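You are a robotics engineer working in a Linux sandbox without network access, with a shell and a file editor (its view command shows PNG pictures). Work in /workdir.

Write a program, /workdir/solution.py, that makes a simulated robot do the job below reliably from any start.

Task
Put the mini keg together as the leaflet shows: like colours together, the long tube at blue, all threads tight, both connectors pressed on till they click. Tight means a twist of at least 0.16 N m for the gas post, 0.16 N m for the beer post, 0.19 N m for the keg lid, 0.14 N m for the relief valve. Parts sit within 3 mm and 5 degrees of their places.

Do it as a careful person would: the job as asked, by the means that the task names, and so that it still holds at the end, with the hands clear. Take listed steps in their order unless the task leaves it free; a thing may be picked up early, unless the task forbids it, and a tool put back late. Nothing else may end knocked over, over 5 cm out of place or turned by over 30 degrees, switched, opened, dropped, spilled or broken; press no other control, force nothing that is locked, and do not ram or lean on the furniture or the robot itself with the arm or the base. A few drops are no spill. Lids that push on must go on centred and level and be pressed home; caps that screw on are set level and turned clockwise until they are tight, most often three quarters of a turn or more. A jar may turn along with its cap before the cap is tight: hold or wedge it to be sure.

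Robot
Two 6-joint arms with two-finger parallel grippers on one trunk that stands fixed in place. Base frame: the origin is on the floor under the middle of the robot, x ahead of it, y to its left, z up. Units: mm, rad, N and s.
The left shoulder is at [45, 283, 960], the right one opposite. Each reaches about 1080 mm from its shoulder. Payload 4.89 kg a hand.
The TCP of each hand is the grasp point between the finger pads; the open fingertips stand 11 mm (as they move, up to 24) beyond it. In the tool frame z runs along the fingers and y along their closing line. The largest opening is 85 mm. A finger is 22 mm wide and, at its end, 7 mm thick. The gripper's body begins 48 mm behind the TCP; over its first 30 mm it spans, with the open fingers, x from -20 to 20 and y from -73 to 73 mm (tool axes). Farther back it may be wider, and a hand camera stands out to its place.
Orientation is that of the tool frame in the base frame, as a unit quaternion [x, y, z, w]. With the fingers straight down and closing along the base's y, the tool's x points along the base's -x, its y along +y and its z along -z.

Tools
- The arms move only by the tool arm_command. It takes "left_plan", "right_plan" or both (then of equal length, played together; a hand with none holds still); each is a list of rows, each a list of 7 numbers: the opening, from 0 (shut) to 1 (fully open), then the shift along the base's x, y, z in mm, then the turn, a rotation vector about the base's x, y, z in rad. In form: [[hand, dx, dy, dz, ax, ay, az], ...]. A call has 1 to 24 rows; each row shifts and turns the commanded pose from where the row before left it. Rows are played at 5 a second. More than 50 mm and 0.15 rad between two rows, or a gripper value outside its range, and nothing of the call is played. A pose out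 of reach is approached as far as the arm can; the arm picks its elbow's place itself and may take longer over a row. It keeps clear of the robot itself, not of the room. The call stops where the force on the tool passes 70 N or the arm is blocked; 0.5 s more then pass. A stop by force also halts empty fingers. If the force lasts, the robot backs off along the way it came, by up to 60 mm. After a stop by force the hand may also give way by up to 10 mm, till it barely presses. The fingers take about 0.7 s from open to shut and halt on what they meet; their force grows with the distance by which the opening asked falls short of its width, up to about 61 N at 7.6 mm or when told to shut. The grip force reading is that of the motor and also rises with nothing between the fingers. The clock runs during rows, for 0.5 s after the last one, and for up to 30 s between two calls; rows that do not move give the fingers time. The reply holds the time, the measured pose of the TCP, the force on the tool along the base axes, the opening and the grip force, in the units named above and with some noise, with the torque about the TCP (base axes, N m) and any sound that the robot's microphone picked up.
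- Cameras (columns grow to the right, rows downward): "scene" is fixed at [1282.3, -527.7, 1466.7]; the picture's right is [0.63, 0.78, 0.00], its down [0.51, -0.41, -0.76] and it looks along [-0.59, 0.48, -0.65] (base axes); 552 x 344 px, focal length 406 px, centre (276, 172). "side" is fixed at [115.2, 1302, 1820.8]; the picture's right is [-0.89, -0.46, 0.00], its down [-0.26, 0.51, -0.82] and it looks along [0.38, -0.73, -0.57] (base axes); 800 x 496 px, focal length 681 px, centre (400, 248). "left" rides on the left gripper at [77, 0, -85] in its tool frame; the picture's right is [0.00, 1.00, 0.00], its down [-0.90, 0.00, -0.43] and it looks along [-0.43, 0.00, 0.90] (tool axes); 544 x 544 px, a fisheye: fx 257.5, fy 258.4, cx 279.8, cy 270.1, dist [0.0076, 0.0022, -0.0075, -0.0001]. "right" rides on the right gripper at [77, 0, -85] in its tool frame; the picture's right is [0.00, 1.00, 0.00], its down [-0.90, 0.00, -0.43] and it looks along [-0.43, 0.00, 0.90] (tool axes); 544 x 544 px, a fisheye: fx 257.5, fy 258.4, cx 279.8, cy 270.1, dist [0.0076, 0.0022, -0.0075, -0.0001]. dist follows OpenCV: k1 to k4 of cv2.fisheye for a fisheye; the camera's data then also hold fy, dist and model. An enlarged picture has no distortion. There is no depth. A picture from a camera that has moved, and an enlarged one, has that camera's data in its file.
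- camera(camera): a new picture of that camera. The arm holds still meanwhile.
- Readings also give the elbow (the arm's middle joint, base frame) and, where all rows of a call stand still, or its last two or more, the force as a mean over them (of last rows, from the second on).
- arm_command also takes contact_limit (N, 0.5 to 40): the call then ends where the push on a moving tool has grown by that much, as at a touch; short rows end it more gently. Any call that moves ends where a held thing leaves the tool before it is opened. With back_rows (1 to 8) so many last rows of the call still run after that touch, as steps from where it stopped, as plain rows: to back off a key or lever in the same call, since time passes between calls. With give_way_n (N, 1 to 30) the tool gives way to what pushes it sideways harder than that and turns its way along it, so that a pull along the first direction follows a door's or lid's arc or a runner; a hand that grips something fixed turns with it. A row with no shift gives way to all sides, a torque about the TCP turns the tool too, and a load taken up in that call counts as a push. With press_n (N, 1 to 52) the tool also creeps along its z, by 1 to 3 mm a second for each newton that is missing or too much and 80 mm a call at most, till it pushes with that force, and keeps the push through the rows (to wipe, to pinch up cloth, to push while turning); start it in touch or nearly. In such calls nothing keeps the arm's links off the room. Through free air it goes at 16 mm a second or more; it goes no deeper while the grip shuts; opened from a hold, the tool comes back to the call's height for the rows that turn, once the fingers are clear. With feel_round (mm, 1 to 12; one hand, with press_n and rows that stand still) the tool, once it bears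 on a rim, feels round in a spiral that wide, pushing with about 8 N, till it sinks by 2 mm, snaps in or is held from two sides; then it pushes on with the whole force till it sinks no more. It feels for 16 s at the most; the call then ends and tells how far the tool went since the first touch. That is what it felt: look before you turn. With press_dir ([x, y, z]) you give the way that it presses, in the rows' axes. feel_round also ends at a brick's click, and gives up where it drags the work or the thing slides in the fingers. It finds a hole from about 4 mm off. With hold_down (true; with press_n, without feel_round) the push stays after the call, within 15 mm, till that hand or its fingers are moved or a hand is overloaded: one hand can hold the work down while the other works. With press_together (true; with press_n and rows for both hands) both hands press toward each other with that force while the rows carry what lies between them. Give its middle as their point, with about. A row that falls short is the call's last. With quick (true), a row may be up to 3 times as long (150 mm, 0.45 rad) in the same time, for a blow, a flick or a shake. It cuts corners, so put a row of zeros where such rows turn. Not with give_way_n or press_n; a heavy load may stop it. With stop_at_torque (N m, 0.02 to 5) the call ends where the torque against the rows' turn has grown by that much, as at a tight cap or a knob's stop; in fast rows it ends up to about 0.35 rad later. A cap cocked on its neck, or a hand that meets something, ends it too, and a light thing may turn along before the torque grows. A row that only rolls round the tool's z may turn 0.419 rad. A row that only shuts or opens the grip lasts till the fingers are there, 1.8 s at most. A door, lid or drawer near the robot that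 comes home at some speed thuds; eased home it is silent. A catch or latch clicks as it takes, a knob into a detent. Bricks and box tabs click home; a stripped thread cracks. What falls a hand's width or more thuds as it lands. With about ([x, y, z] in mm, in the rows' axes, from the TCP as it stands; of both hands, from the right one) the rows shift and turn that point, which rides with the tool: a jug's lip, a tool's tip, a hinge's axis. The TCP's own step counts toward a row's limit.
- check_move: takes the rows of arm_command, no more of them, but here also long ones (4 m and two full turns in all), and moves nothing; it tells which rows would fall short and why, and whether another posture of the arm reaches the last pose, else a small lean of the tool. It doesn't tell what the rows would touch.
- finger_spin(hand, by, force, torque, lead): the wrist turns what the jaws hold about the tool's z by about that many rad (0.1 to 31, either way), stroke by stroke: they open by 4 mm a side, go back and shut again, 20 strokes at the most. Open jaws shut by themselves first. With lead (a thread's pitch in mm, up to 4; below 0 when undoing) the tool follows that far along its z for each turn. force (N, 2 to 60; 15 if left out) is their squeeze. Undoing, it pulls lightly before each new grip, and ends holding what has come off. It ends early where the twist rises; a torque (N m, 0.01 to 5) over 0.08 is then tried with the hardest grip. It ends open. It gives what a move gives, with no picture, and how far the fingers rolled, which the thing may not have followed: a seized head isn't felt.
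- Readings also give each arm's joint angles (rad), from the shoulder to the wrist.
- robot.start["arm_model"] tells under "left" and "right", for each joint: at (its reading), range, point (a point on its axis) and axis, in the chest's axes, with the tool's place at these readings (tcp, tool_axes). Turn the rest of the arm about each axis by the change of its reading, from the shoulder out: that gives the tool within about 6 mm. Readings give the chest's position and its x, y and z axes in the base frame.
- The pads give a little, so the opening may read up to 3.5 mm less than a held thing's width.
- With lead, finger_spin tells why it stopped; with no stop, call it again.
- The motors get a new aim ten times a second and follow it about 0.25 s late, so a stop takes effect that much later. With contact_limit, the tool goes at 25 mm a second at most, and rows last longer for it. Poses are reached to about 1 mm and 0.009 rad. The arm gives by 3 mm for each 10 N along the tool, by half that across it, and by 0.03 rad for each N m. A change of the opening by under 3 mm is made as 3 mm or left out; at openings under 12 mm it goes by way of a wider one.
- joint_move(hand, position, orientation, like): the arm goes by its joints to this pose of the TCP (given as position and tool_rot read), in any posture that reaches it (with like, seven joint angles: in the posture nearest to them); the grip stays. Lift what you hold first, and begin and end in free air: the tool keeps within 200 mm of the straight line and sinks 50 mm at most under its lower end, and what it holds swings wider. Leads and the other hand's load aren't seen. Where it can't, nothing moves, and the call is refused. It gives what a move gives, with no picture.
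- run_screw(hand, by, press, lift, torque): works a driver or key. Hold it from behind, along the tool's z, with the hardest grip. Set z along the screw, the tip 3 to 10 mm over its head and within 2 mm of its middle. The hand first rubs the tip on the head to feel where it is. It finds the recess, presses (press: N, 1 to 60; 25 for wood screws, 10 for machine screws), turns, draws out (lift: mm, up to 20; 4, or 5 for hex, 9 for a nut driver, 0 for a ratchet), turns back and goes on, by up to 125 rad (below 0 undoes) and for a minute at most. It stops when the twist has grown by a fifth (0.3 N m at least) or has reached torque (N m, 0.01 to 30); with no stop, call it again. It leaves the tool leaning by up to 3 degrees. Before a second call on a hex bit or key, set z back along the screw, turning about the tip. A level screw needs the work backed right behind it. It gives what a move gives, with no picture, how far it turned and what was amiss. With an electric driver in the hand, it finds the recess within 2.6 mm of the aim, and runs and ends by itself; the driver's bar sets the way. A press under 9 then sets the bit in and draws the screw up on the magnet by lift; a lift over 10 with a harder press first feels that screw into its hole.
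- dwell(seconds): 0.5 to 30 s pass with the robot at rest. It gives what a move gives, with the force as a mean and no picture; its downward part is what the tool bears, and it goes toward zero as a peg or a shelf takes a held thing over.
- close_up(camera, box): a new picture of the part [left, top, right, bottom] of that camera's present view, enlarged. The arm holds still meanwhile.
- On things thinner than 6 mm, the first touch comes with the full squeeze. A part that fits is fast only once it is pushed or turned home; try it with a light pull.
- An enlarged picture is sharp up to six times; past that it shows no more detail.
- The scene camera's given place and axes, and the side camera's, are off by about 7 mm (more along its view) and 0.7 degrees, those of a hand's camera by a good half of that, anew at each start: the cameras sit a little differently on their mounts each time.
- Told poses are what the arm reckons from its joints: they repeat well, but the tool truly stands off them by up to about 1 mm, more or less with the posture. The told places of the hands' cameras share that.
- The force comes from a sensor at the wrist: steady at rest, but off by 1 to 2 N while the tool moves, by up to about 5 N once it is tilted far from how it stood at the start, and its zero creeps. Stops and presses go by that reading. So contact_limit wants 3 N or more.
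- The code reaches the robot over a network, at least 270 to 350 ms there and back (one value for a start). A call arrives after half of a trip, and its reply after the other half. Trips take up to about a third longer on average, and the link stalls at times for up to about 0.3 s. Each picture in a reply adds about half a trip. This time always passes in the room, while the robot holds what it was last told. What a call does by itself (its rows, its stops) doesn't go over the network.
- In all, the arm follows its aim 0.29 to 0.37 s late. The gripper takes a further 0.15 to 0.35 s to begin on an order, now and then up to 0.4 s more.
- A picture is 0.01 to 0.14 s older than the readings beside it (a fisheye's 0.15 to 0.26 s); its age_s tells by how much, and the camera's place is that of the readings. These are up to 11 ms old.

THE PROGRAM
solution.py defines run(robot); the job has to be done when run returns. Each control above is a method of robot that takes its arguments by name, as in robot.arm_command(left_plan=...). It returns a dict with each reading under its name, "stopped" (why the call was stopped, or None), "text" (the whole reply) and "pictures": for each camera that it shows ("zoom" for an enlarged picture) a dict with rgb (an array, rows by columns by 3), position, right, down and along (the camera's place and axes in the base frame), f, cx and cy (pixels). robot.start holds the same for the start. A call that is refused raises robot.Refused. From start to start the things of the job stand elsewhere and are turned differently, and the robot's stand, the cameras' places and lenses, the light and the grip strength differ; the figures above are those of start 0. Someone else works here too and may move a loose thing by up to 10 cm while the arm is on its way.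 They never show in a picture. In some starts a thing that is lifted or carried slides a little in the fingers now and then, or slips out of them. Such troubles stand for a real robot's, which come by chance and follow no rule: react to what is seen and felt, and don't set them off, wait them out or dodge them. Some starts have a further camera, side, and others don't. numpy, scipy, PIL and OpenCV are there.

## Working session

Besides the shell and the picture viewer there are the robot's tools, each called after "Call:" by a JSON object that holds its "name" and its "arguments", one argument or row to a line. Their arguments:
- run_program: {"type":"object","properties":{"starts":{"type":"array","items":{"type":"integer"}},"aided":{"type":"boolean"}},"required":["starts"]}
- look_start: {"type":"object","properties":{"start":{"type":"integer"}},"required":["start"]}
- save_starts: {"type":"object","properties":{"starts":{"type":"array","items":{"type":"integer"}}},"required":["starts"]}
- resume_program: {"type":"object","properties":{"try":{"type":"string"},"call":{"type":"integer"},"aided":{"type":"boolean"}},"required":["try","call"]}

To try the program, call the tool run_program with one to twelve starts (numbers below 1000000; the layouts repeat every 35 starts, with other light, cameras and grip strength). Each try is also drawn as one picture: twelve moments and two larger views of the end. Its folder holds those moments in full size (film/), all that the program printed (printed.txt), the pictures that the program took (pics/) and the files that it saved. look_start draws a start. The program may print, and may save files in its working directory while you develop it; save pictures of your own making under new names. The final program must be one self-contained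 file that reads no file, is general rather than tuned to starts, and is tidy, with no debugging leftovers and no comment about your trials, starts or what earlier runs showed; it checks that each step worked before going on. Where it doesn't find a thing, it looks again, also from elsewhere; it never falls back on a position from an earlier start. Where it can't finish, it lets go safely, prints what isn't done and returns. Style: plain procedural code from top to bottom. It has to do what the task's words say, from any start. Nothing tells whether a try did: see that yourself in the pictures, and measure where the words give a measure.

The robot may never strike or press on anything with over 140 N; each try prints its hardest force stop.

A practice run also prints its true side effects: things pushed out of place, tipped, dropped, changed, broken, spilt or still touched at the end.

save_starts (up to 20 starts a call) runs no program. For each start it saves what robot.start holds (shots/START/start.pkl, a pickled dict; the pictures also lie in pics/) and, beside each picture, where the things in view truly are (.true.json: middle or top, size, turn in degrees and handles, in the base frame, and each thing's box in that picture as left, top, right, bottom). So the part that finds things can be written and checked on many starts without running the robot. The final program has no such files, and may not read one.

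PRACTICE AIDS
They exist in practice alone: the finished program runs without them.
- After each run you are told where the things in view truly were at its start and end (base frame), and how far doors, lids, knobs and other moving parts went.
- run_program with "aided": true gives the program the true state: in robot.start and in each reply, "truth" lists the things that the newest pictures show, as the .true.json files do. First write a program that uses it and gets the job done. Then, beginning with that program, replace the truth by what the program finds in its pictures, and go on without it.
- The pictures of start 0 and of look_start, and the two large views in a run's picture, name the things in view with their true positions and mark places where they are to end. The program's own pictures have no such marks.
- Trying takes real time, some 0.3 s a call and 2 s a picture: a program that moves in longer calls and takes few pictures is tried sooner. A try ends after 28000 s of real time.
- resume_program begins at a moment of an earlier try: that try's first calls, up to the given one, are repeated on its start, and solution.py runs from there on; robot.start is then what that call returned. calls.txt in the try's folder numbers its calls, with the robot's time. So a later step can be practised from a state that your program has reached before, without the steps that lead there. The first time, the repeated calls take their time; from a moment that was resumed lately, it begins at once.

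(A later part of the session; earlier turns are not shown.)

```bash
cd /workdir && cmp solution.py dev/sol_057_final.py && echo same; grep -E "on seat (gas|beer) (poppet|post)" runs/057_start211/log.txt runs/057_start212/log.txt | cut -d/ -f2- | cut -c1-150; awk '/^short tube/,/DONE short/' runs/057_start211/log.txt | grep -v "still there" | cut -c1-140 | head -50
```

```text
same
057_start211/log.txt:  on seat gas poppet 0.33 [ 0.06  0.4  -0.09] 0.37 [-0.55 -0.21 11.58] 0.7 -90.2
057_start211/log.txt:  on seat beer poppet 0.27 [ 0.28  0.03 -0.24] 0.39 [ 0.32  0.03 11.62] 0.4 -20.1
057_start211/log.txt:  on seat gas poppet 0.3 [ 0.42 -0.39  0.45] 0.36 [-0.43 -0.46 11.44] 0.8 0.0
057_start211/log.txt:  on seat gas post 0.35 [0.08 0.12 0.18] 0.4 [ 0.04 -0.06  6.3 ] 0.2 179.7
057_start211/log.txt:  on seat beer poppet 0.32 [ 0.07  0.28 -0.13] 0.38 [ 0.12  0.17 11.92] 0.1 0.0
057_start211/log.txt:  on seat beer post 0.37 [-0.15  0.6   0.25] 0.44 [-0.01  0.07  6.5 ] 0.2 -100.0
057_start211/log.txt:  on seat gas post 0.35 [-0.41 -0.48  0.3 ] 0.39 [ 0.15 -0.05  1.98] 0.2 179.7
057_start211/log.txt:  on seat beer post 0.34 [-0.32 -0.27  0.83] 0.41 [-0.05 -0.05  2.01] 0.2 -99.9
057_start212/log.txt:  on seat gas poppet 0.34 [-0.64  0.14 -0.04] 0.38 [ 0.7   0.06 11.59] 0.6 -159.9
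057_start212/log.txt:  on seat beer poppet 0.36 [ 0.01 -0.21 -0.04] 0.44 [ 0.27 -0.42 11.71] 0.5 -69.7
057_start212/log.txt:  on seat gas poppet 0.31 [1.42 0.25 0.21] 0.37 [ 0.19 -0.16 11.7 ] 1.0 0.0
057_start212/log.txt:  on seat gas post 0.36 [-0.14  0.52 -0.13] 0.43 [0.11 0.02 6.45] 0.2 130.3
057_start212/log.txt:  on seat beer poppet 0.32 [-0.08  0.44 -0.07] 0.37 [ 0.12 -0.05 11.65] 0.5 -0.0
057_start212/log.txt:  on seat beer post 0.28 [ 0.43  0.01 -0.83] 0.35 [-0.27  0.14  6.86] 0.3 -120.1
057_start212/log.txt:  on seat gas post 0.34 [0.37 0.19 1.05] 0.4 [-0.05  0.16  1.85] 0.3 130.4
057_start212/log.txt:  on seat beer post 0.32 [-0.64  0.35 -0.06] 0.35 [-0.13  0.17  2.03] 0.1 -120.1
short tube 80 184.1
  inspect short tube [np.float64(0.2), np.float64(0.01), np.float64(0.01)] 0.36 [919.52 316.   761.8 ] 0.3
  plan left 55 7.7 2.3 True
  gripped short tube 7.6 [0.3, -0.4, -0.7] [0.09 0.16 0.21]
  tip [0. 0.] 0.29 0.14
  in hand short tube 0.51 0.52 [ 0.02 -0.4   0.06] [ 0.45 -0.04  0.64] -0.1
  setting 2.5 55.24457109943939
  tip [0.   0.22] 0.34 0.12
  in hand short tube 0.52 0.52 [-0.06 -0.78  0.08] [ 0.64 -0.08  0.93] -0.1
  keg 0.26 [-0.07  0.41 -0.05]
  lowered short tube False 1.0 [ 0.39 -0.48  0.27] 0.0
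  on seat short tube 0.35 [ 0.17 -0.13 -0.57] 0.3 [ -0.85   0.3  -26.02] 1.5 -39.9
long tube 112 250.6
  inspect long tube [np.float64(0.2), np.float64(0.05), np.float64(0.01)] 0.31 [ 908.67 -321.24  859.5 ] -0.5
  plan right 55 7.7 0.6 True
  gripped long tube 7.6 [-2.9, 1.6, -0.6] [-0.37 -0.05 -0.27]
  tip [-2.    0.49] 0.35 0.27
  in hand long tube 0.4 0.41 [-1.48 -0.   -1.79] [-0.03 -0.82 -0.04] -0.0
  setting 1.7 55.80859456153489
  tip [ 6.   -0.49] 0.11 0.09
  in hand long tube 0.4 0.41 [0.01 1.3  0.1 ] [-0.31 -0.01 -0.46] -0.0
  keg 0.29 [ 0.43  0.35 -0.06]
  lowered long tube True -92.5 [ 0.06 -0.62 13.41] 0.4
  lowered long tube True -92.5 [ 1.26  0.18 13.61] 0.4
  lowered long tube True -92.5 [-0.74  1.18 13.71] 0.4
  lowered long tube True -92.5 [-0.64 -1.92 13.51] 0.4
  lowered long tube True -92.5 [ 1.26  0.98 13.61] 0.4
  lowered long tube True -92.5 [-2.14 -0.42 13.61] 0.4
  lowered long tube True -92.5 [ 1.16 -1.02 13.41] 0.4
  lowered long tube True -92.5 [-0.34  1.18 13.81] 0.4
  lowered long tube True -92.5 [-1.14 -1.42 13.81] 0.4
  lowered long tube True -92.5 [-0.44  0.48 13.61] 0.4
  SET FAILED
  setting 1.7 55.82303215398289
  tip [3.   1.97] 0.1 0.1
  in hand long tube 0.4 0.41 [0.14 1.25 0.19] [-0.3  -0.01 -0.45] -0.0
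  keg 0.18 [-0.49 -0.16 -0.01]
  lowered long tube True -92.5 [-0.37 -0.41 13.55] 0.2
  lowered long tube True -92.5 [ 1.31  0.57 13.67] 0.2
  lowered long tube True -92.5 [-1.47  1.19 13.75] 0.2
  lowered long tube True -92.5 [-0.17 -1.71 13.65] 0.2
  lowered long tube True -92.5 [ 1.01  1.2  13.59] 0.2
  lowered long tube True -92.5 [-1.97 -0.21 13.65] 0.2
  lowered long tube True -92.5 [ 0.81 -0.8  13.69] 0.2
  lowered long tube True -92.5 [ 0.01  2.   13.69] 0.2
  lowered long tube True -92.5 [-1.09 -1.46 13.72] 0.2
  lowered long tube True -92.5 [ 0.61  0.56 13.82] 0.3
  SET FAILED
long tube 223 454.2
  inspect long tube [np.float64(0.26), np.float64(0.07), np.float64(0.02)] 0.36 [ 696.57 -320.75  753.03] 0.1
```

```bash
cd /workdir && cmp solution.py dev/sol_057_final.py && echo same && wc solution.py
```

```text
same
  2379  14440 115277 solution.py
```

Call:
{"name": "run_program", "arguments": {
  "starts": [220,221,222,223,224,225,226,227,228,229,230,231]
}}

```text
start 220: the program ran to its end; ended at 1787 s after 664 calls; force stops 0; side effects: none; picture: runs/058_start220/film.png
truly, at the start (base frame, mm): mini keg middle [799.0, 1.0, 817.0], turned 109.0 degrees; short dip tube middle [875.0, 371.0, 770.0], turned -161.0 degrees; poppet middle [734.0, 239.0, 755.0], turned -173.0 degrees; long dip tube middle [857.0, -311.0, 819.0], turned -94.0 degrees; poppet middle [806.0, -267.0, 754.0], turned -69.0 degrees; gas post middle [944.0, 364.0, 753.0], turned 2.0 degrees; gas connector middle [773.0, 409.0, 760.0], turned 123.0 degrees; beer post middle [737.0, -276.0, 763.0], turned -144.0 degrees; beer connector middle [654.0, -228.0, 759.0], turned 120.0 degrees; keg lid middle [659.0, 288.0, 761.0], turned -124.0 degrees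; relief valve middle [764.0, -193.0, 762.0], turned 178.0 degrees; gas fitting board middle [778.0, 363.0, 753.0], turned -88.0 degrees
truly, at the end (base frame, mm): mini keg middle [780.0, -8.0, 817.0], turned 108.0 degrees; short dip tube middle [829.0, -40.0, 875.0], turned 85.0 degrees; poppet middle [829.0, -40.0, 906.0], turned -55.0 degrees; long dip tube middle [800.0, 47.0, 826.0], turned 4.0 degrees; poppet middle [800.0, 46.0, 906.0], turned 83.0 degrees; gas post middle [828.0, -40.0, 903.0], turned 78.0 degrees; gas connector middle [819.0, -43.0, 925.0], turned 107.0 degrees; beer post middle [800.0, 47.0, 904.0], turned 141.0 degrees; beer connector middle [791.0, 44.0, 925.0], turned 108.0 degrees; keg lid middle [753.0, -16.0, 896.0], turned -142.0 degrees; relief valve middle [753.0, -16.0, 914.0], turned -166.0 degrees; kitchen scale tare button middle [365.0, -664.0, 839.0], slid to -0.0 (shut 0.0, open 2.0); kitchen scale middle [420.0, -750.0, 829.0], turned 180.0 degrees; sponge middle [660.0, -690.0, 836.0], turned 0.0 degrees
truly, parts that move: kitchen scale tare button slides from 0 (shut) to 2 (open) mm: -0 at the start, -0 to -0 on the way, -0 at the end
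The long tube has slid in the fingers.
The gas post has taken a twist of 0.50 N m.
The beer post has taken a twist of 0.28 N m.
The lid has taken a twist of 0.33 N m.
The valve has taken a twist of 0.30 N m.
The keg is put together.

start 221: the program ran to its end; ended at 1763 s after 655 calls; force stops 0; side effects: wj gas poppet on the floor; picture: runs/058_start221/film.png
truly, at the start (base frame, mm): mini keg middle [852.0, -36.0, 817.0], turned 149.0 degrees; short dip tube middle [935.0, 319.0, 770.0], turned -73.0 degrees; poppet middle [938.0, 270.0, 754.0], turned 31.0 degrees; long dip tube middle [920.0, -360.0, 819.0], turned -90.0 degrees; poppet middle [753.0, -224.0, 745.0], turned 1.0 degrees; gas post middle [828.0, 295.0, 762.0], turned -160.0 degrees; gas connector middle [722.0, 368.0, 756.0], turned -159.0 degrees; beer post middle [868.0, -201.0, 753.0], turned -126.0 degrees; beer connector middle [735.0, -297.0, 760.0], turned -111.0 degrees; keg lid middle [918.0, 193.0, 762.0], turned -42.0 degrees; relief valve middle [736.0, -410.0, 753.0], turned 168.0 degrees; beer fitting board middle [830.0, -320.0, 762.0], turned -90.0 degrees
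truly, at the end (base frame, mm): mini keg middle [772.0, -51.0, 817.0], turned 149.0 degrees; short dip tube middle [830.0, -44.0, 875.0], turned 96.0 degrees; poppet middle [599.0, 132.0, 5.0], turned 49.0 degrees; long dip tube middle [751.0, 3.0, 826.0], turned 8.0 degrees; poppet middle [753.0, -224.0, 745.0], turned 1.0 degrees; gas post middle [828.0, 295.0, 762.0], turned -160.0 degrees; gas connector middle [722.0, 368.0, 756.0], turned -159.0 degrees; beer post middle [868.0, -201.0, 753.0], turned -126.0 degrees; beer connector middle [735.0, -297.0, 760.0], turned -111.0 degrees; keg lid middle [918.0, 193.0, 761.0], turned -42.0 degrees; relief valve middle [736.0, -410.0, 753.0], turned 168.0 degrees; kitchen scale tare button middle [415.0, -714.0, 839.0], slid to -0.0 (shut 0.0, open 2.0)
truly, parts that move: kitchen scale tare button slides from 0 (shut) to 2 (open) mm: -0 at the start, -0 to -0 on the way, -0 at the end
The short tube has left the fingers.
The gas poppet has left the fingers.
Stopped: the gas poppet cannot be found. Not done: gas poppet, beer poppet, gas post, beer post, lid, valve, gas connector, beer connector.

start 222: the program ran to its end; ended at 1772 s after 683 calls; force stops 0; side effects: none; picture: runs/058_start222/film.png
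truly, at the start (base frame, mm): mini keg middle [843.0, 53.0, 817.0], turned -96.0 degrees; short dip tube middle [915.0, 342.0, 770.0], turned -172.0 degrees; poppet middle [882.0, 397.0, 745.0], turned -79.0 degrees; long dip tube middle [883.0, -331.0, 819.0], turned -93.0 degrees; poppet middle [854.0, -351.0, 754.0], turned -98.0 degrees; gas post middle [742.0, 408.0, 753.0], turned 99.0 degrees; gas connector middle [635.0, 325.0, 755.0], turned 159.0 degrees; beer post middle [755.0, -194.0, 756.0], turned 37.0 degrees; beer connector middle [745.0, -312.0, 760.0], turned -159.0 degrees; keg lid middle [864.0, 259.0, 764.0], turned 149.0 degrees; relief valve middle [839.0, -247.0, 762.0], turned 85.0 degrees; gas fitting board middle [785.0, 295.0, 753.0], turned -96.0 degrees
truly, at the end (base frame, mm): mini keg middle [821.0, 58.0, 817.0], turned -96.0 degrees; short dip tube middle [790.0, 108.0, 875.0], turned 26.0 degrees; poppet middle [790.0, 107.0, 906.0], turned -12.0 degrees; long dip tube middle [781.0, 16.0, 826.0], turned -48.0 degrees; poppet middle [780.0, 17.0, 906.0], turned 143.0 degrees; gas post middle [790.0, 108.0, 904.0], turned -3.0 degrees; gas connector middle [800.0, 107.0, 925.0], turned -95.0 degrees; beer post middle [780.0, 16.0, 904.0], turned -87.0 degrees; beer connector middle [790.0, 15.0, 925.0], turned -96.0 degrees; keg lid middle [849.0, 55.0, 896.0], turned -179.0 degrees; relief valve middle [849.0, 55.0, 914.0], turned -4.0 degrees; kitchen scale tare button middle [365.0, -664.0, 839.0], slid to -0.0 (shut 0.0, open 2.0); kitchen scale middle [420.0, -750.0, 829.0], turned 180.0 degrees; sponge middle [660.0, -690.0, 836.0], turned 0.0 degrees
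truly, parts that move: kitchen scale tare button slides from 0 (shut) to 2 (open) mm: -0 at the start, -0 to -0 on the way, -0 at the end
The gas post has left the fingers.
The gas post has left the fingers.
The gas post has taken a twist of 0.28 N m.
The beer post has taken a twist of 0.28 N m.
The lid has taken a twist of 0.33 N m.
The valve has taken a twist of 0.26 N m.
The beer connector has left the fingers.
The keg is put together.

start 223: the program ran to its end; ended at 1714 s after 650 calls; force stops 0; side effects: none; picture: runs/058_start223/film.png
truly, at the start (base frame, mm): mini keg middle [733.0, 65.0, 817.0], turned -167.0 degrees; short dip tube middle [924.0, 295.0, 761.0], turned -138.0 degrees; poppet middle [877.0, 340.0, 754.0], turned 57.0 degrees; long dip tube middle [875.0, -319.0, 819.0], turned -95.0 degrees; poppet middle [821.0, -258.0, 754.0], turned 150.0 degrees; gas post middle [759.0, 422.0, 753.0], turned 45.0 degrees; gas connector middle [647.0, 384.0, 758.0], turned 81.0 degrees; beer post middle [846.0, -168.0, 753.0], turned 114.0 degrees; beer connector middle [682.0, -360.0, 756.0], turned -91.0 degrees; keg lid middle [798.0, 286.0, 764.0], turned 124.0 degrees; relief valve middle [682.0, -257.0, 762.0], turned 110.0 degrees; beer fitting board middle [789.0, -272.0, 762.0], turned -95.0 degrees; gas fitting board middle [763.0, 317.0, 753.0], turned -80.0 degrees
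truly, at the end (base frame, mm): mini keg middle [734.0, 65.0, 817.0], turned -167.0 degrees; short dip tube middle [771.0, 110.0, 875.0], turned 145.0 degrees; poppet middle [771.0, 110.0, 906.0], turned 68.0 degrees; long dip tube middle [682.0, 90.0, 826.0], turned 175.0 degrees; poppet middle [681.0, 90.0, 906.0], turned -161.0 degrees; gas post middle [771.0, 110.0, 904.0], turned 177.0 degrees; gas connector middle [773.0, 100.0, 925.0], turned -168.0 degrees; beer post middle [681.0, 90.0, 903.0], turned -176.0 degrees; beer connector middle [684.0, 80.0, 925.0], turned -166.0 degrees; keg lid middle [740.0, 37.0, 896.0], turned 113.0 degrees; relief valve middle [740.0, 37.0, 914.0], turned 139.0 degrees; kitchen scale tare button middle [365.0, -664.0, 839.0], slid to -0.0 (shut 0.0, open 2.0); kitchen scale middle [420.0, -750.0, 829.0], turned 180.0 degrees; sponge middle [660.0, -690.0, 836.0], turned 0.0 degrees
truly, parts that move: kitchen scale tare button slides from 0 (shut) to 2 (open) mm: -0 at the start, -0 to -0 on the way, -0 at the end
The gas post has taken a twist of 0.29 N m.
The beer post has taken a twist of 0.52 N m.
The lid has taken a twist of 0.33 N m.
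The valve has taken a twist of 0.24 N m.
The keg is put together.

start 224: the program ran to its end; ended at 1759 s after 648 calls; force stops 0; side effects: none; picture: runs/058_start224/film.png
truly, at the start (base frame, mm): mini keg middle [791.0, 10.0, 817.0], turned -41.0 degrees; short dip tube middle [883.0, 348.0, 770.0], turned 82.0 degrees; poppet middle [798.0, 262.0, 755.0], turned -39.0 degrees; long dip tube middle [859.0, -317.0, 819.0], turned -91.0 degrees; poppet middle [797.0, -228.0, 754.0], turned 73.0 degrees; gas post middle [755.0, 392.0, 763.0], turned -179.0 degrees; gas connector middle [673.0, 399.0, 758.0], turned 160.0 degrees; beer post middle [666.0, -332.0, 762.0], turned -29.0 degrees; beer connector middle [632.0, -270.0, 757.0], turned -105.0 degrees; keg lid middle [707.0, 280.0, 762.0], turned 142.0 degrees; relief valve middle [645.0, -210.0, 762.0], turned -118.0 degrees; beer fitting board middle [770.0, -275.0, 762.0], turned -91.0 degrees
truly, at the end (base frame, mm): mini keg middle [791.0, 11.0, 817.0], turned -42.0 degrees; short dip tube middle [733.0, 15.0, 875.0], turned -86.0 degrees; poppet middle [732.0, 15.0, 906.0], turned -61.0 degrees; long dip tube middle [802.0, -47.0, 826.0], turned -120.0 degrees; poppet middle [802.0, -46.0, 906.0], turned 171.0 degrees; gas post middle [733.0, 14.0, 903.0], turned 37.0 degrees; gas connector middle [739.0, 22.0, 925.0], turned -42.0 degrees; beer post middle [801.0, -47.0, 904.0], turned -94.0 degrees; beer connector middle [808.0, -39.0, 925.0], turned -41.0 degrees; keg lid middle [810.0, 32.0, 896.0], turned 138.0 degrees; relief valve middle [810.0, 32.0, 914.0], turned 107.0 degrees; kitchen scale tare button middle [365.0, -664.0, 839.0], slid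 to -0.0 (shut 0.0, open 2.0); kitchen scale middle [420.0, -750.0, 829.0], turned 180.0 degrees; sponge middle [660.0, -690.0, 836.0], turned 0.0 degrees
truly, parts that move: kitchen scale tare button slides from 0 (shut) to 2 (open) mm: -0 at the start, -0 to -0 on the way, -0 at the end
The gas post has taken a twist of 0.36 N m.
The beer post has taken a twist of 0.28 N m.
The lid has taken a twist of 0.34 N m.
The valve has taken a twist of 0.25 N m.
The keg is put together.

start 225: the program ran to its end; ended at 1905 s after 721 calls; force stops 0; side effects: none; picture: runs/058_start225/film.png
truly, at the start (base frame, mm): mini keg middle [813.0, 70.0, 817.0], turned 14.0 degrees; short dip tube middle [924.0, 412.0, 770.0], turned -47.0 degrees; poppet middle [826.0, 338.0, 754.0], turned 134.0 degrees; long dip tube middle [940.0, -337.0, 819.0], turned -98.0 degrees; poppet middle [942.0, -290.0, 754.0], turned 36.0 degrees; gas post middle [752.0, 304.0, 762.0], turned 39.0 degrees; gas connector middle [828.0, 463.0, 755.0], turned 27.0 degrees; beer post middle [725.0, -173.0, 753.0], turned 112.0 degrees; beer connector middle [793.0, -382.0, 752.0], turned -88.0 degrees; keg lid middle [907.0, 317.0, 764.0], turned 20.0 degrees; relief valve middle [761.0, -285.0, 762.0], turned 165.0 degrees; gas fitting board middle [846.0, 375.0, 753.0], turned -74.0 degrees
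truly, at the end (base frame, mm): mini keg middle [784.0, 83.0, 817.0], turned 15.0 degrees; short dip tube middle [749.0, 37.0, 875.0], turned 145.0 degrees; poppet middle [749.0, 36.0, 906.0], turned -11.0 degrees; long dip tube middle [838.0, 60.0, 826.0], turned -179.0 degrees; poppet middle [838.0, 60.0, 906.0], turned 140.0 degrees; gas post middle [749.0, 37.0, 904.0], turned 95.0 degrees; gas connector middle [747.0, 46.0, 925.0], turned 14.0 degrees; beer post middle [838.0, 60.0, 903.0], turned -57.0 degrees; beer connector middle [835.0, 70.0, 925.0], turned 15.0 degrees; keg lid middle [777.0, 110.0, 896.0], turned 8.0 degrees; relief valve middle [777.0, 110.0, 914.0], turned 158.0 degrees; kitchen scale tare button middle [415.0, -664.0, 839.0], slid to -0.0 (shut 0.0, open 2.0); kitchen scale middle [470.0, -750.0, 829.0], turned 180.0 degrees
truly, parts that move: kitchen scale tare button slides from 0 (shut) to 2 (open) mm: -0 at the start, -0 to -0 on the way, -0 at the end; pizza box left side turns from 90 (shut) to 0 (open) degrees: 0 at the start, 0 to 0 on the way, 0 at the end; pizza box left front ear turns from 90 (shut) to 0 (open) degrees: -0 at the start, -0 to -0 on the way, -0 at the end
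The gas post has taken a twist of 0.29 N m.
The beer post has taken a twist of 0.29 N m.
The lid has taken a twist of 0.33 N m.
The valve has taken a twist of 0.26 N m.
The keg is put together.

start 226: the program ran to its end; ended at 1721 s after 659 calls; force stops 0; side effects: none; picture: runs/058_start226/film.png
truly, at the start (base frame, mm): mini keg middle [753.0, -61.0, 817.0], turned 116.0 degrees; short dip tube middle [910.0, 245.0, 770.0], turned 24.0 degrees; poppet middle [819.0, 324.0, 755.0], turned 139.0 degrees; long dip tube middle [871.0, -418.0, 819.0], turned -90.0 degrees; poppet middle [709.0, -289.0, 755.0], turned 53.0 degrees; gas post middle [661.0, 181.0, 756.0], turned -134.0 degrees; gas connector middle [774.0, 292.0, 758.0], turned 74.0 degrees; beer post middle [634.0, -324.0, 756.0], turned 179.0 degrees; beer connector middle [718.0, -392.0, 760.0], turned -131.0 degrees; keg lid middle [789.0, 140.0, 764.0], turned -177.0 degrees; relief valve middle [959.0, -449.0, 753.0], turned -136.0 degrees; gas fitting board middle [802.0, 201.0, 753.0], turned -88.0 degrees; beer fitting board middle [781.0, -378.0, 762.0], turned -90.0 degrees
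truly, at the end (base frame, mm): mini keg middle [754.0, -61.0, 817.0], turned 115.0 degrees; short dip tube middle [806.0, -88.0, 875.0], turned 81.0 degrees; poppet middle [806.0, -88.0, 906.0], turned -106.0 degrees; long dip tube middle [767.0, -5.0, 826.0], turned -69.0 degrees; poppet middle [767.0, -5.0, 906.0], turned 78.0 degrees; gas post middle [806.0, -88.0, 904.0], turned -132.0 degrees; gas connector middle [797.0, -92.0, 925.0], turned 115.0 degrees; beer post middle [767.0, -4.0, 904.0], turned 148.0 degrees; beer connector middle [758.0, -9.0, 925.0], turned 115.0 degrees; keg lid middle [729.0, -73.0, 896.0], turned 165.0 degrees; relief valve middle [729.0, -73.0, 914.0], turned -177.0 degrees; kitchen scale tare button middle [365.0, -764.0, 839.0], slid to -0.0 (shut 0.0, open 2.0)
truly, parts that move: kitchen scale tare button slides from 0 (shut) to 2 (open) mm: -0 at the start, -0 to -0 on the way, -0 at the end
The gas post has taken a twist of 0.30 N m.
The beer post has taken a twist of 0.29 N m.
The lid has taken a twist of 0.34 N m.
The valve has taken a twist of 0.30 N m.
The gas connector has left the fingers.
The keg is put together.

start 227: the program ran to its end; ended at 1813 s after 698 calls; force stops 0; side effects: none; picture: runs/058_start227/film.png
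truly, at the start (base frame, mm): mini keg middle [802.0, 23.0, 817.0], turned -47.0 degrees; short dip tube middle [917.0, 422.0, 761.0], turned 145.0 degrees; poppet middle [852.0, 327.0, 754.0], turned -57.0 degrees; long dip tube middle [895.0, -255.0, 819.0], turned -68.0 degrees; poppet middle [679.0, -294.0, 754.0], turned 118.0 degrees; gas post middle [637.0, 397.0, 756.0], turned -166.0 degrees; gas connector middle [726.0, 334.0, 760.0], turned -21.0 degrees; beer post middle [800.0, -269.0, 762.0], turned -81.0 degrees; beer connector middle [744.0, -161.0, 754.0], turned 89.0 degrees; keg lid middle [763.0, 258.0, 764.0], turned -5.0 degrees; relief valve middle [907.0, -339.0, 753.0], turned -139.0 degrees
truly, at the end (base frame, mm): mini keg middle [803.0, 23.0, 817.0], turned -47.0 degrees; short dip tube middle [746.0, 32.0, 875.0], turned 121.0 degrees; poppet middle [745.0, 32.0, 906.0], turned 23.0 degrees; long dip tube middle [808.0, -35.0, 826.0], turned 51.0 degrees; poppet middle [809.0, -35.0, 906.0], turned 61.0 degrees; gas post middle [746.0, 32.0, 904.0], turned 39.0 degrees; gas connector middle [753.0, 39.0, 925.0], turned -47.0 degrees; beer post middle [808.0, -35.0, 904.0], turned -95.0 degrees; beer connector middle [816.0, -29.0, 925.0], turned -47.0 degrees; keg lid middle [824.0, 42.0, 896.0], turned -18.0 degrees; relief valve middle [824.0, 42.0, 914.0], turned -128.0 degrees; kitchen scale tare button middle [365.0, -664.0, 839.0], slid to -0.0 (shut 0.0, open 2.0); kitchen scale middle [420.0, -750.0, 829.0], turned 180.0 degrees; sponge middle [660.0, -690.0, 836.0], turned 0.0 degrees
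truly, parts that move: kitchen scale tare button slides from 0 (shut) to 2 (open) mm: -0 at the start, -0 to -0 on the way, -0 at the end
The gas post has taken a twist of 0.29 N m.
The beer post has taken a twist of 0.28 N m.
The lid has taken a twist of 0.34 N m.
The valve has slid in the fingers.
The valve has taken a twist of 0.24 N m.
The keg is put together.

start 228: the program ran to its end; ended at 1831 s after 674 calls; force stops 0; side effects: none; picture: runs/058_start228/film.png
truly, at the start (base frame, mm): mini keg middle [751.0, -21.0, 817.0], turned 73.0 degrees; short dip tube middle [879.0, 388.0, 770.0], turned 161.0 degrees; poppet middle [827.0, 286.0, 755.0], turned 12.0 degrees; long dip tube middle [875.0, -323.0, 819.0], turned -98.0 degrees; poppet middle [936.0, -307.0, 745.0], turned 171.0 degrees; gas post middle [795.0, 335.0, 763.0], turned -76.0 degrees; gas connector middle [755.0, 396.0, 760.0], turned 127.0 degrees; beer post middle [813.0, -170.0, 753.0], turned 49.0 degrees; beer connector middle [666.0, -312.0, 759.0], turned 170.0 degrees; keg lid middle [669.0, 308.0, 761.0], turned 28.0 degrees; relief valve middle [692.0, -193.0, 762.0], turned -12.0 degrees; beer fitting board middle [792.0, -271.0, 762.0], turned -98.0 degrees; sponge middle [660.0, -690.0, 836.0], turned 0.0 degrees
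truly, at the end (base frame, mm): mini keg middle [746.0, -18.0, 817.0], turned 75.0 degrees; short dip tube middle [769.0, -72.0, 875.0], turned 35.0 degrees; poppet middle [770.0, -71.0, 906.0], turned 107.0 degrees; long dip tube middle [793.0, 17.0, 826.0], turned 30.0 degrees; poppet middle [793.0, 17.0, 906.0], turned -138.0 degrees; gas post middle [769.0, -72.0, 904.0], turned 80.0 degrees; gas connector middle [760.0, -70.0, 925.0], turned 75.0 degrees; beer post middle [793.0, 17.0, 904.0], turned 100.0 degrees; beer connector middle [783.0, 19.0, 925.0], turned 76.0 degrees; keg lid middle [719.0, -11.0, 896.0], turned 17.0 degrees; relief valve middle [719.0, -11.0, 914.0], turned 18.0 degrees; kitchen scale tare button middle [365.0, -664.0, 839.0], slid to -0.0 (shut 0.0, open 2.0); kitchen scale middle [420.0, -750.0, 829.0], turned 180.0 degrees; sponge middle [660.0, -690.0, 836.0], turned 0.0 degrees
truly, parts that move: kitchen scale tare button slides from 0 (shut) to 2 (open) mm: -0 at the start, -0 to -0 on the way, -0 at the end; pizza box left side turns from 90 (shut) to 0 (open) degrees: 0 at the start, 0 to 0 on the way, 0 at the end
The long tube has left the fingers.
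The gas post has taken a twist of 0.28 N m.
The beer post has taken a twist of 0.30 N m.
The lid has taken a twist of 0.33 N m.
The valve has taken a twist of 0.24 N m.
The keg is put together.

start 229: the program ran to its end; ended at 1891 s after 711 calls; force stops 0; side effects: none; picture: runs/058_start229/film.png
truly, at the start (base frame, mm): mini keg middle [815.0, -66.0, 817.0], turned -60.0 degrees; short dip tube middle [958.0, 332.0, 770.0], turned 165.0 degrees; poppet middle [768.0, 375.0, 749.0], turned -9.0 degrees; long dip tube middle [940.0, -347.0, 819.0], turned -75.0 degrees; poppet middle [854.0, -299.0, 754.0], turned 42.0 degrees; gas post middle [963.0, 283.0, 763.0], turned 46.0 degrees; gas connector middle [716.0, 206.0, 756.0], turned -1.0 degrees; beer post middle [685.0, -300.0, 756.0], turned -146.0 degrees; beer connector middle [750.0, -380.0, 760.0], turned -2.0 degrees; keg lid middle [814.0, 245.0, 764.0], turned 161.0 degrees; relief valve middle [762.0, -302.0, 762.0], turned 44.0 degrees
truly, at the end (base frame, mm): mini keg middle [820.0, -60.0, 817.0], turned -63.0 degrees; short dip tube middle [767.0, -35.0, 875.0], turned -106.0 degrees; long dip tube middle [809.0, -117.0, 826.0], turned 99.0 degrees; poppet middle [809.0, -117.0, 906.0], turned -147.0 degrees; gas post middle [767.0, -35.0, 903.0], turned -165.0 degrees; gas connector middle [776.0, -31.0, 925.0], turned -63.0 degrees; beer post middle [809.0, -117.0, 904.0], turned -97.0 degrees; beer connector middle [818.0, -112.0, 925.0], turned -64.0 degrees; keg lid middle [845.0, -47.0, 896.0], turned 1.0 degrees; relief valve middle [845.0, -47.0, 914.0], turned -52.0 degrees; kitchen scale tare button middle [415.0, -714.0, 839.0], slid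 to -0.0 (shut 0.0, open 2.0)
truly, parts that move: kitchen scale tare button slides from 0 (shut) to 2 (open) mm: -0 at the start, -0 to -0 on the way, -0 at the end; pizza box left side turns from 90 (shut) to 0 (open) degrees: 0 at the start, 0 to 0 on the way, 0 at the end
The short tube has left the fingers.
The short tube has left the fingers.
The gas post has taken a twist of 0.29 N m.
The beer post has taken a twist of 0.28 N m.
The lid has slid in the fingers.
The lid has taken a twist of 0.33 N m.
The valve has taken a twist of 0.24 N m.
The keg is put together.

start 230: the program ran to its end; ended at 1997 s after 744 calls; force stops 0; side effects: none; picture: runs/058_start230/film.png
truly, at the start (base frame, mm): mini keg middle [767.0, -3.0, 817.0], turned -33.0 degrees; short dip tube middle [923.0, 419.0, 761.0], turned 125.0 degrees; poppet middle [763.0, 327.0, 754.0], turned 138.0 degrees; long dip tube middle [886.0, -336.0, 819.0], turned -96.0 degrees; poppet middle [728.0, -235.0, 754.0], turned 146.0 degrees; gas post middle [886.0, 303.0, 762.0], turned -120.0 degrees; gas connector middle [676.0, 420.0, 758.0], turned 95.0 degrees; beer post middle [876.0, -299.0, 762.0], turned -153.0 degrees; beer connector middle [660.0, -239.0, 756.0], turned -120.0 degrees; keg lid middle [717.0, 235.0, 761.0], turned -3.0 degrees; relief valve middle [822.0, -356.0, 762.0], turned 102.0 degrees; gas fitting board middle [780.0, 330.0, 753.0], turned -90.0 degrees; beer fitting board middle [800.0, -288.0, 762.0], turned -96.0 degrees; sponge middle [660.0, -690.0, 836.0], turned 0.0 degrees
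truly, at the end (base frame, mm): mini keg middle [768.0, -3.0, 817.0], turned -33.0 degrees; short dip tube middle [710.0, -8.0, 875.0], turned -75.0 degrees; poppet middle [711.0, -8.0, 906.0], turned 133.0 degrees; long dip tube middle [787.0, -58.0, 826.0], turned 12.0 degrees; poppet middle [788.0, -58.0, 906.0], turned 162.0 degrees; gas post middle [710.0, -8.0, 904.0], turned 39.0 degrees; gas connector middle [716.0, 0.0, 925.0], turned -34.0 degrees; beer post middle [787.0, -58.0, 904.0], turned -91.0 degrees; beer connector middle [793.0, -50.0, 925.0], turned -33.0 degrees; keg lid middle [783.0, 21.0, 896.0], turned 0.0 degrees; relief valve middle [783.0, 21.0, 914.0], turned -89.0 degrees; kitchen scale tare button middle [365.0, -664.0, 839.0], slid to -0.0 (shut 0.0, open 2.0); kitchen scale middle [420.0, -750.0, 829.0], turned 180.0 degrees; sponge middle [660.0, -690.0, 836.0], turned 0.0 degrees
truly, parts that move: kitchen scale tare button slides from 0 (shut) to 2 (open) mm: -0 at the start, -0 to -0 on the way, -0 at the end
The gas post has left the fingers.
The gas post has taken a twist of 0.28 N m.
The beer post has taken a twist of 0.29 N m.
The lid has taken a twist of 0.33 N m.
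The valve has left the fingers.
The valve has taken a twist of 0.24 N m.
The gas connector has left the fingers.
The gas connector has left the fingers.
The beer connector has left the fingers.
The keg is put together.

start 231: the program ran to its end; ended at 1659 s after 639 calls; force stops 0; side effects: none; picture: runs/058_start231/film.png
truly, at the start (base frame, mm): mini keg middle [779.0, 9.0, 817.0], turned 150.0 degrees; short dip tube middle [830.0, 296.0, 770.0], turned -142.0 degrees; poppet middle [660.0, 261.0, 755.0], turned -41.0 degrees; long dip tube middle [870.0, -310.0, 819.0], turned -90.0 degrees; poppet middle [920.0, -346.0, 755.0], turned 3.0 degrees; gas post middle [896.0, 366.0, 762.0], turned -140.0 degrees; gas connector middle [725.0, 421.0, 759.0], turned 85.0 degrees; beer post middle [882.0, -178.0, 756.0], turned 121.0 degrees; beer connector middle [781.0, -325.0, 760.0], turned 56.0 degrees; keg lid middle [787.0, 363.0, 764.0], turned 76.0 degrees; relief valve middle [750.0, -178.0, 753.0], turned 98.0 degrees; gas fitting board middle [774.0, 335.0, 753.0], turned -97.0 degrees
truly, at the end (base frame, mm): mini keg middle [760.0, 14.0, 817.0], turned 150.0 degrees; short dip tube middle [817.0, 22.0, 875.0], turned -12.0 degrees; poppet middle [817.0, 22.0, 906.0], turned -51.0 degrees; long dip tube middle [738.0, 68.0, 826.0], turned -116.0 degrees; poppet middle [737.0, 68.0, 906.0], turned 34.0 degrees; gas post middle [818.0, 22.0, 904.0], turned 176.0 degrees; gas connector middle [812.0, 14.0, 925.0], turned 149.0 degrees; beer post middle [738.0, 68.0, 904.0], turned -110.0 degrees; beer connector middle [733.0, 59.0, 925.0], turned 150.0 degrees; keg lid middle [746.0, -10.0, 896.0], turned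 52.0 degrees; relief valve middle [746.0, -10.0, 914.0], turned -33.0 degrees; kitchen scale tare button middle [365.0, -664.0, 839.0], slid to -0.0 (shut 0.0, open 2.0); kitchen scale middle [420.0, -750.0, 829.0], turned 180.0 degrees; sponge middle [660.0, -690.0, 836.0], turned 0.0 degrees
truly, parts that move: kitchen scale tare button slides from 0 (shut) to 2 (open) mm: -0 at the start, -0 to -0 on the way, -0 at the end
The gas post has taken a twist of 0.30 N m.
The beer post has taken a twist of 0.30 N m.
The lid has taken a twist of 0.36 N m.
The valve has taken a twist of 0.32 N m.
The keg is put together.
```

```bash
cd /workdir; cat runs/058_start221/printed.txt; wc -l runs/058_start221/calls.txt; ls runs/058_start221 runs/058_start221/film; cat src/9_run.py
```

```text
The short tube has left the fingers.
The gas poppet has left the fingers.
Stopped: the gas poppet cannot be found. Not done: gas poppet, beer poppet, gas post, beer post, lid, valve, gas connector, beer connector.
655 runs/058_start221/calls.txt
runs/058_start221:
calls.txt
film
film.png
pics
printed.txt
solution.py

runs/058_start221/film:
00_0s.png
01_52s.png
02_98s.png
03_173s.png
04_277s.png
05_434s.png
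06_606s.png
07_838s.png
08_1035s.png
09_1275s.png
10_1499s.png
11_1763s.png


# ---------------------------------------------------------------- the job

STEPS = (("short tube", "long tube"), ("gas poppet", "beer poppet"), ("gas post", "beer post"),
         ("lid",), ("valve",), ("gas connector",), ("beer connector",))


def neighbours(name, spot, reach):
    """The other loose parts that were last seen within reach of a spot, nearest first."""
    gaps = {other: length(carry(thing["pose"], thing["cloud"]) - spot).min() for other, thing in cell["things"].items()
            if other not in (name, "keg") and thing["pose"] is not None}
    return [other for other in sorted(gaps, key=gaps.get) if gaps[other] < reach]


def check_neighbours(name, spot):
    for other in neighbours(name, spot, 180):
        find_again(other, cell["things"][other]["pose"])


def locate(name):
    """Makes sure of where a loose part lies."""
    thing = cell["things"][name]
    spot = thing.get("lost at", work_frame()[:3, 3]) if thing["pose"] is None else heart(name, thing["pose"])
    found = find_near(name, spot) if thing["pose"] is None else find_again(name, thing["pose"])
    if not found:
        find_keg_again()
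        check_neighbours(name, spot)
        thing["not at"].clear()
        found = find_near(name, spot + (25, 25, 0))
    if not found and thing["last seen"] is not None:
        found = inspect(name, thing["last seen"])
    if not found:
        raise GivingUp(f"the {name} cannot be found")


def note_lost(name, pose):
    """Notes where to look for a part that has fallen from a pose; it may have dropped back to where it came from."""
    thing, spot = cell["things"][name], heart(name, pose)
    back = length((spot - heart(name, thing["last seen"]))[:2]) < 20
    thing.update({"pose": thing["last seen"] if back else None, "lost at": np.append(spot[:2], support(spot))})


def set_aside(name):
    """Puts the held part down; tells whether it has rather left the hand over its seat."""
    thing, hand = cell["things"][name], cell["holder"]
    if holds(hand, thing["width"]):
        put_down(hand, name)
    if cell["held"]:
        print("  DROPPED")  # DEBUG
        print(f"The {name} has left the fingers.")
        cell["held"], thing["pose"] = None, tool_pose(hand) @ thing["grip"]
        if length((thing["pose"] - seat_pose(name, 0))[:2, 3]) < 30:
            return True
        note_lost(name, thing["pose"])
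    return False


def make_room(name):
    """Frees a part that no hand can grip: takes away a part beside it, gets it into the open, or moves the keg."""
    spot = heart(name, cell["things"][name]["pose"])
    for other in neighbours(name, spot, 45):
        plan = find_again(other, cell["things"][other]["pose"]) and plan_pick(other, 10)
        print("  MAKE ROOM", other, bool(plan))  # DEBUG
        if plan:
            take(other, *plan[:3])
            if cell["held"]:
                set_aside(other)
            return
    if not (shove(name) or pinch_out(name) or move_keg_from(spot)):
        raise GivingUp(f"the {name} lies where no hand can grip it")


def deliver(name):
    """One attempt to bring a part from where it lies onto its seat; tells whether to look for it there.

    A post that did not go on is first put down again, as it may have upset its poppet.
    """
    thing = cell["things"][name]
    print(name, cell["robot"].n, cell["reading"]["time_s"])  # DEBUG
    tries = 2 if thing["kind"] != "post" else 0 if thing["askew"] else 1
    if not thing["askew"]:
        locate(name)
    plan = plan_pick(name, 10) or plan_pick(name, 4)
    if plan is None:
        make_room(name)
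        return thing["askew"]
    hand, tool, grip, suits = plan
    print("  plan", hand, round(grip["tilt"] / DEG), grip["width"], round(grip["price"], 1), suits)  # DEBUG
    taken = take(name, hand, tool, grip)
    if not taken:
        print("  TAKE FAILED")  # DEBUG
        thing["failed"].append((hand, grip["tilt"]))
    if not cell["held"]:
        check_neighbours(name, heart(name, thing["pose"]))
        return thing["askew"]
    thing["askew"] = False
    for _ in range(tries if taken and suits else 0):
        if holds(hand, thing["width"]) and set_on_seat(hand, name):
            let_go(hand)
            return True
        print("  SET FAILED")  # DEBUG
    return set_aside(name)


def reshape_keg():
    shape = keg_shape()
    for name, (height, yaw) in cell["fitted"].items():
        on_keg = frame(PARTS[name].port + height * UP, yaw * UP)
        shape += [dict(body, pose=on_keg @ body["pose"]) for body in PARTS[name].shape]
    cell["things"]["keg"] = describe("keg", shape, cell["things"]["keg"]["pose"])


def attach(name, height, yaw):
    """Counts a part on its seat as a piece of the keg."""
    cell["fitted"][name] = height, yaw
    cell["things"][name]["pose"] = None
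    reshape_keg()


def detach(name):
    """Counts a part on its seat as a thing of its own; gives its height and its yaw."""
    height, yaw = cell["fitted"].pop(name)
    cell["things"][name]["pose"] = seat_pose(name, height) @ about(2, yaw)
    reshape_keg()
    return height, yaw


def check_seat(name, lowest, leans=()):
    """Looks for a part on its seat, down to some height; gives its height, its offset, its lean and its yaw, or None."""
    port, last = PARTS[name].port, inverse(seat_pose(name, 0)) @ cell["things"][name]["pose"]
    heights = np.arange(lowest, max(last[2, 3], lowest + 3) + 1, 3)
    trials = [frame(port + (lowest + 4) * UP, revolve(circle(8), angle, 0)) for angle in leans]
    trials.append(frame(port + np.outer(heights, UP)))
    pose = see_on_seat(name, np.concatenate(trials) @ about(2, turn_between(np.eye(4), last)[2]), frame(port + lowest * UP))
    if pose is None:
        return None
    return pose[2, 3] - PLATE, length((heart(name, pose) - port)[:2]), lean(pose), turn_between(np.eye(4), pose)[2]


def rests_squarely(name):
    """Tells whether a part rests squarely on its seat, and notes how it is."""
    thing, part = cell["things"][name], PARTS[name]
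    seen = check_seat(name, part.loose, () if thing["kind"] == "tube" else (10 * DEG, 22 * DEG))
    if not seen:
        print("  NOT SEEN", name)  # DEBUG
        thing["askew"] = False
        note_lost(name, seat_pose(name, 0))
        return False
    height, offset, tilt, yaw = seen
    thing["askew"] = height > part.safe or offset > 3.5 or tilt > 9 * DEG
    thing["askew"] and print("  ASKEW", name)  # DEBUG
    if not thing["askew"]:
        attach(name, part.loose if abs(height - part.loose) < 1.8 else height, yaw)
    return not thing["askew"]


def bring(name):
    """Brings a part onto its seat; before a post goes on, sees that its poppet still stands."""
    thing, poppet = cell["things"][name], name.replace("post", "poppet")
    for _ in range(12):
        if not thing["askew"]:
            draw_keg_near()
            if thing["kind"] == "post":
                detach(poppet)
                if not rests_squarely(poppet):
                    bring(poppet)
        if deliver(name) and rests_squarely(name):
            save_cell(cell["robot"])  # DEBUG
            return
    raise GivingUp(f"the {name} could not be set on its seat")


def fasten(name):
    """Screws, presses or pushes a part home, and sees that it is there."""
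    kind, part = cell["things"][name]["kind"], PARTS[name]
    height, yaw = detach(name)
    fast, tilt = kind in ("tube", "poppet"), 0
    for attempt in itertools.count():
        if fast and height < part.home + 1.8 and tilt < 4 * DEG:
            break
        if attempt == 5:
            raise GivingUp(f"the {name} could not be brought home")
        if kind in THREADS:
            fast = screw_down(name, loose=height > part.home + 1.8)
        elif kind == "connector":
            fast = press_on(name, yaw) or fast
        else:
            push_home(name)
        seen = check_seat(name, part.home) or check_seat(name, part.home)
        if not seen:
            raise GivingUp(f"the {name} is no longer seen on its seat")
        height, _, tilt, yaw = seen
    attach(name, part.home, 0)


def straighten_connectors(allowed):
    """Looks at the connectors, which swivel easily, and turns them till both are seen to point as in the leaflet."""
    straight = 0
    for name in ("gas connector", "beer connector") * 4:
        detach(name)
        seen = check_seat(name, PARTS[name].home)
        straight += 1
        if seen and abs(seen[3]) > allowed:
            attach(name, PARTS[name].home, seen[3])
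            draw_keg_near()
            press_on(name, detach(name)[1], forces=())
            straight = 0
        attach(name, PARTS[name].home, 0)
        if straight == 2:
            return


def put_keg_back(place):
    """Takes a keg that has been moved back to where it stood, and sees that the connectors have not swivelled."""
    for attempt in itertools.count():
        way_back = (place - cell["things"]["keg"]["pose"][:3, 3]) * (1, 1, 0)
        if length(way_back) < 40:
            return
        if attempt == 5:
            raise GivingUp("the keg could not be moved")
        move_keg(way_back - 12 * unit(way_back))
        if attempt < 2:
            straighten_connectors(3.8 * DEG)


def assemble(remaining):
    """Fits the parts in the leaflet's order, striking each off the list once it is home."""
    for hand in HANDS:
        calibrate(hand)
    if not find_everything():
        raise GivingUp("the keg and the boards cannot be found")
    save_cell(cell["robot"])  # DEBUG
    keg_place = cell["things"]["keg"]["pose"][:3, 3].copy()
    for step in STEPS:
        for name in step:
            bring(name)
        for name in step:
            fasten(name)
            remaining.remove(name)
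            print("DONE", name)  # DEBUG
        save_cell(cell["robot"])  # DEBUG
    straighten_connectors(2.5 * DEG)
    put_keg_back(keg_place)


def clear_hands():
    """Puts down what is still held and takes both hands away."""
    if cell["held"]:
        try:
            put_down(cell["holder"], cell["held"])
        except GivingUp:
            nudge(cell["holder"], -400 * UP, speed=5, contact_limit=4)
            let_go(cell["holder"])
    cell["held"] = None
    for hand in HANDS:
        park(hand)


def run(robot):
    set_up(robot)
    remaining = list(PARTS)
    try:
        assemble(remaining)
        print("The keg is put together.")
    except (GivingUp, robot.Refused) as trouble:
        print(f"Stopped: {trouble}. Not done: {', '.join(remaining) or 'putting the keg back'}.")
    clear_hands()
```

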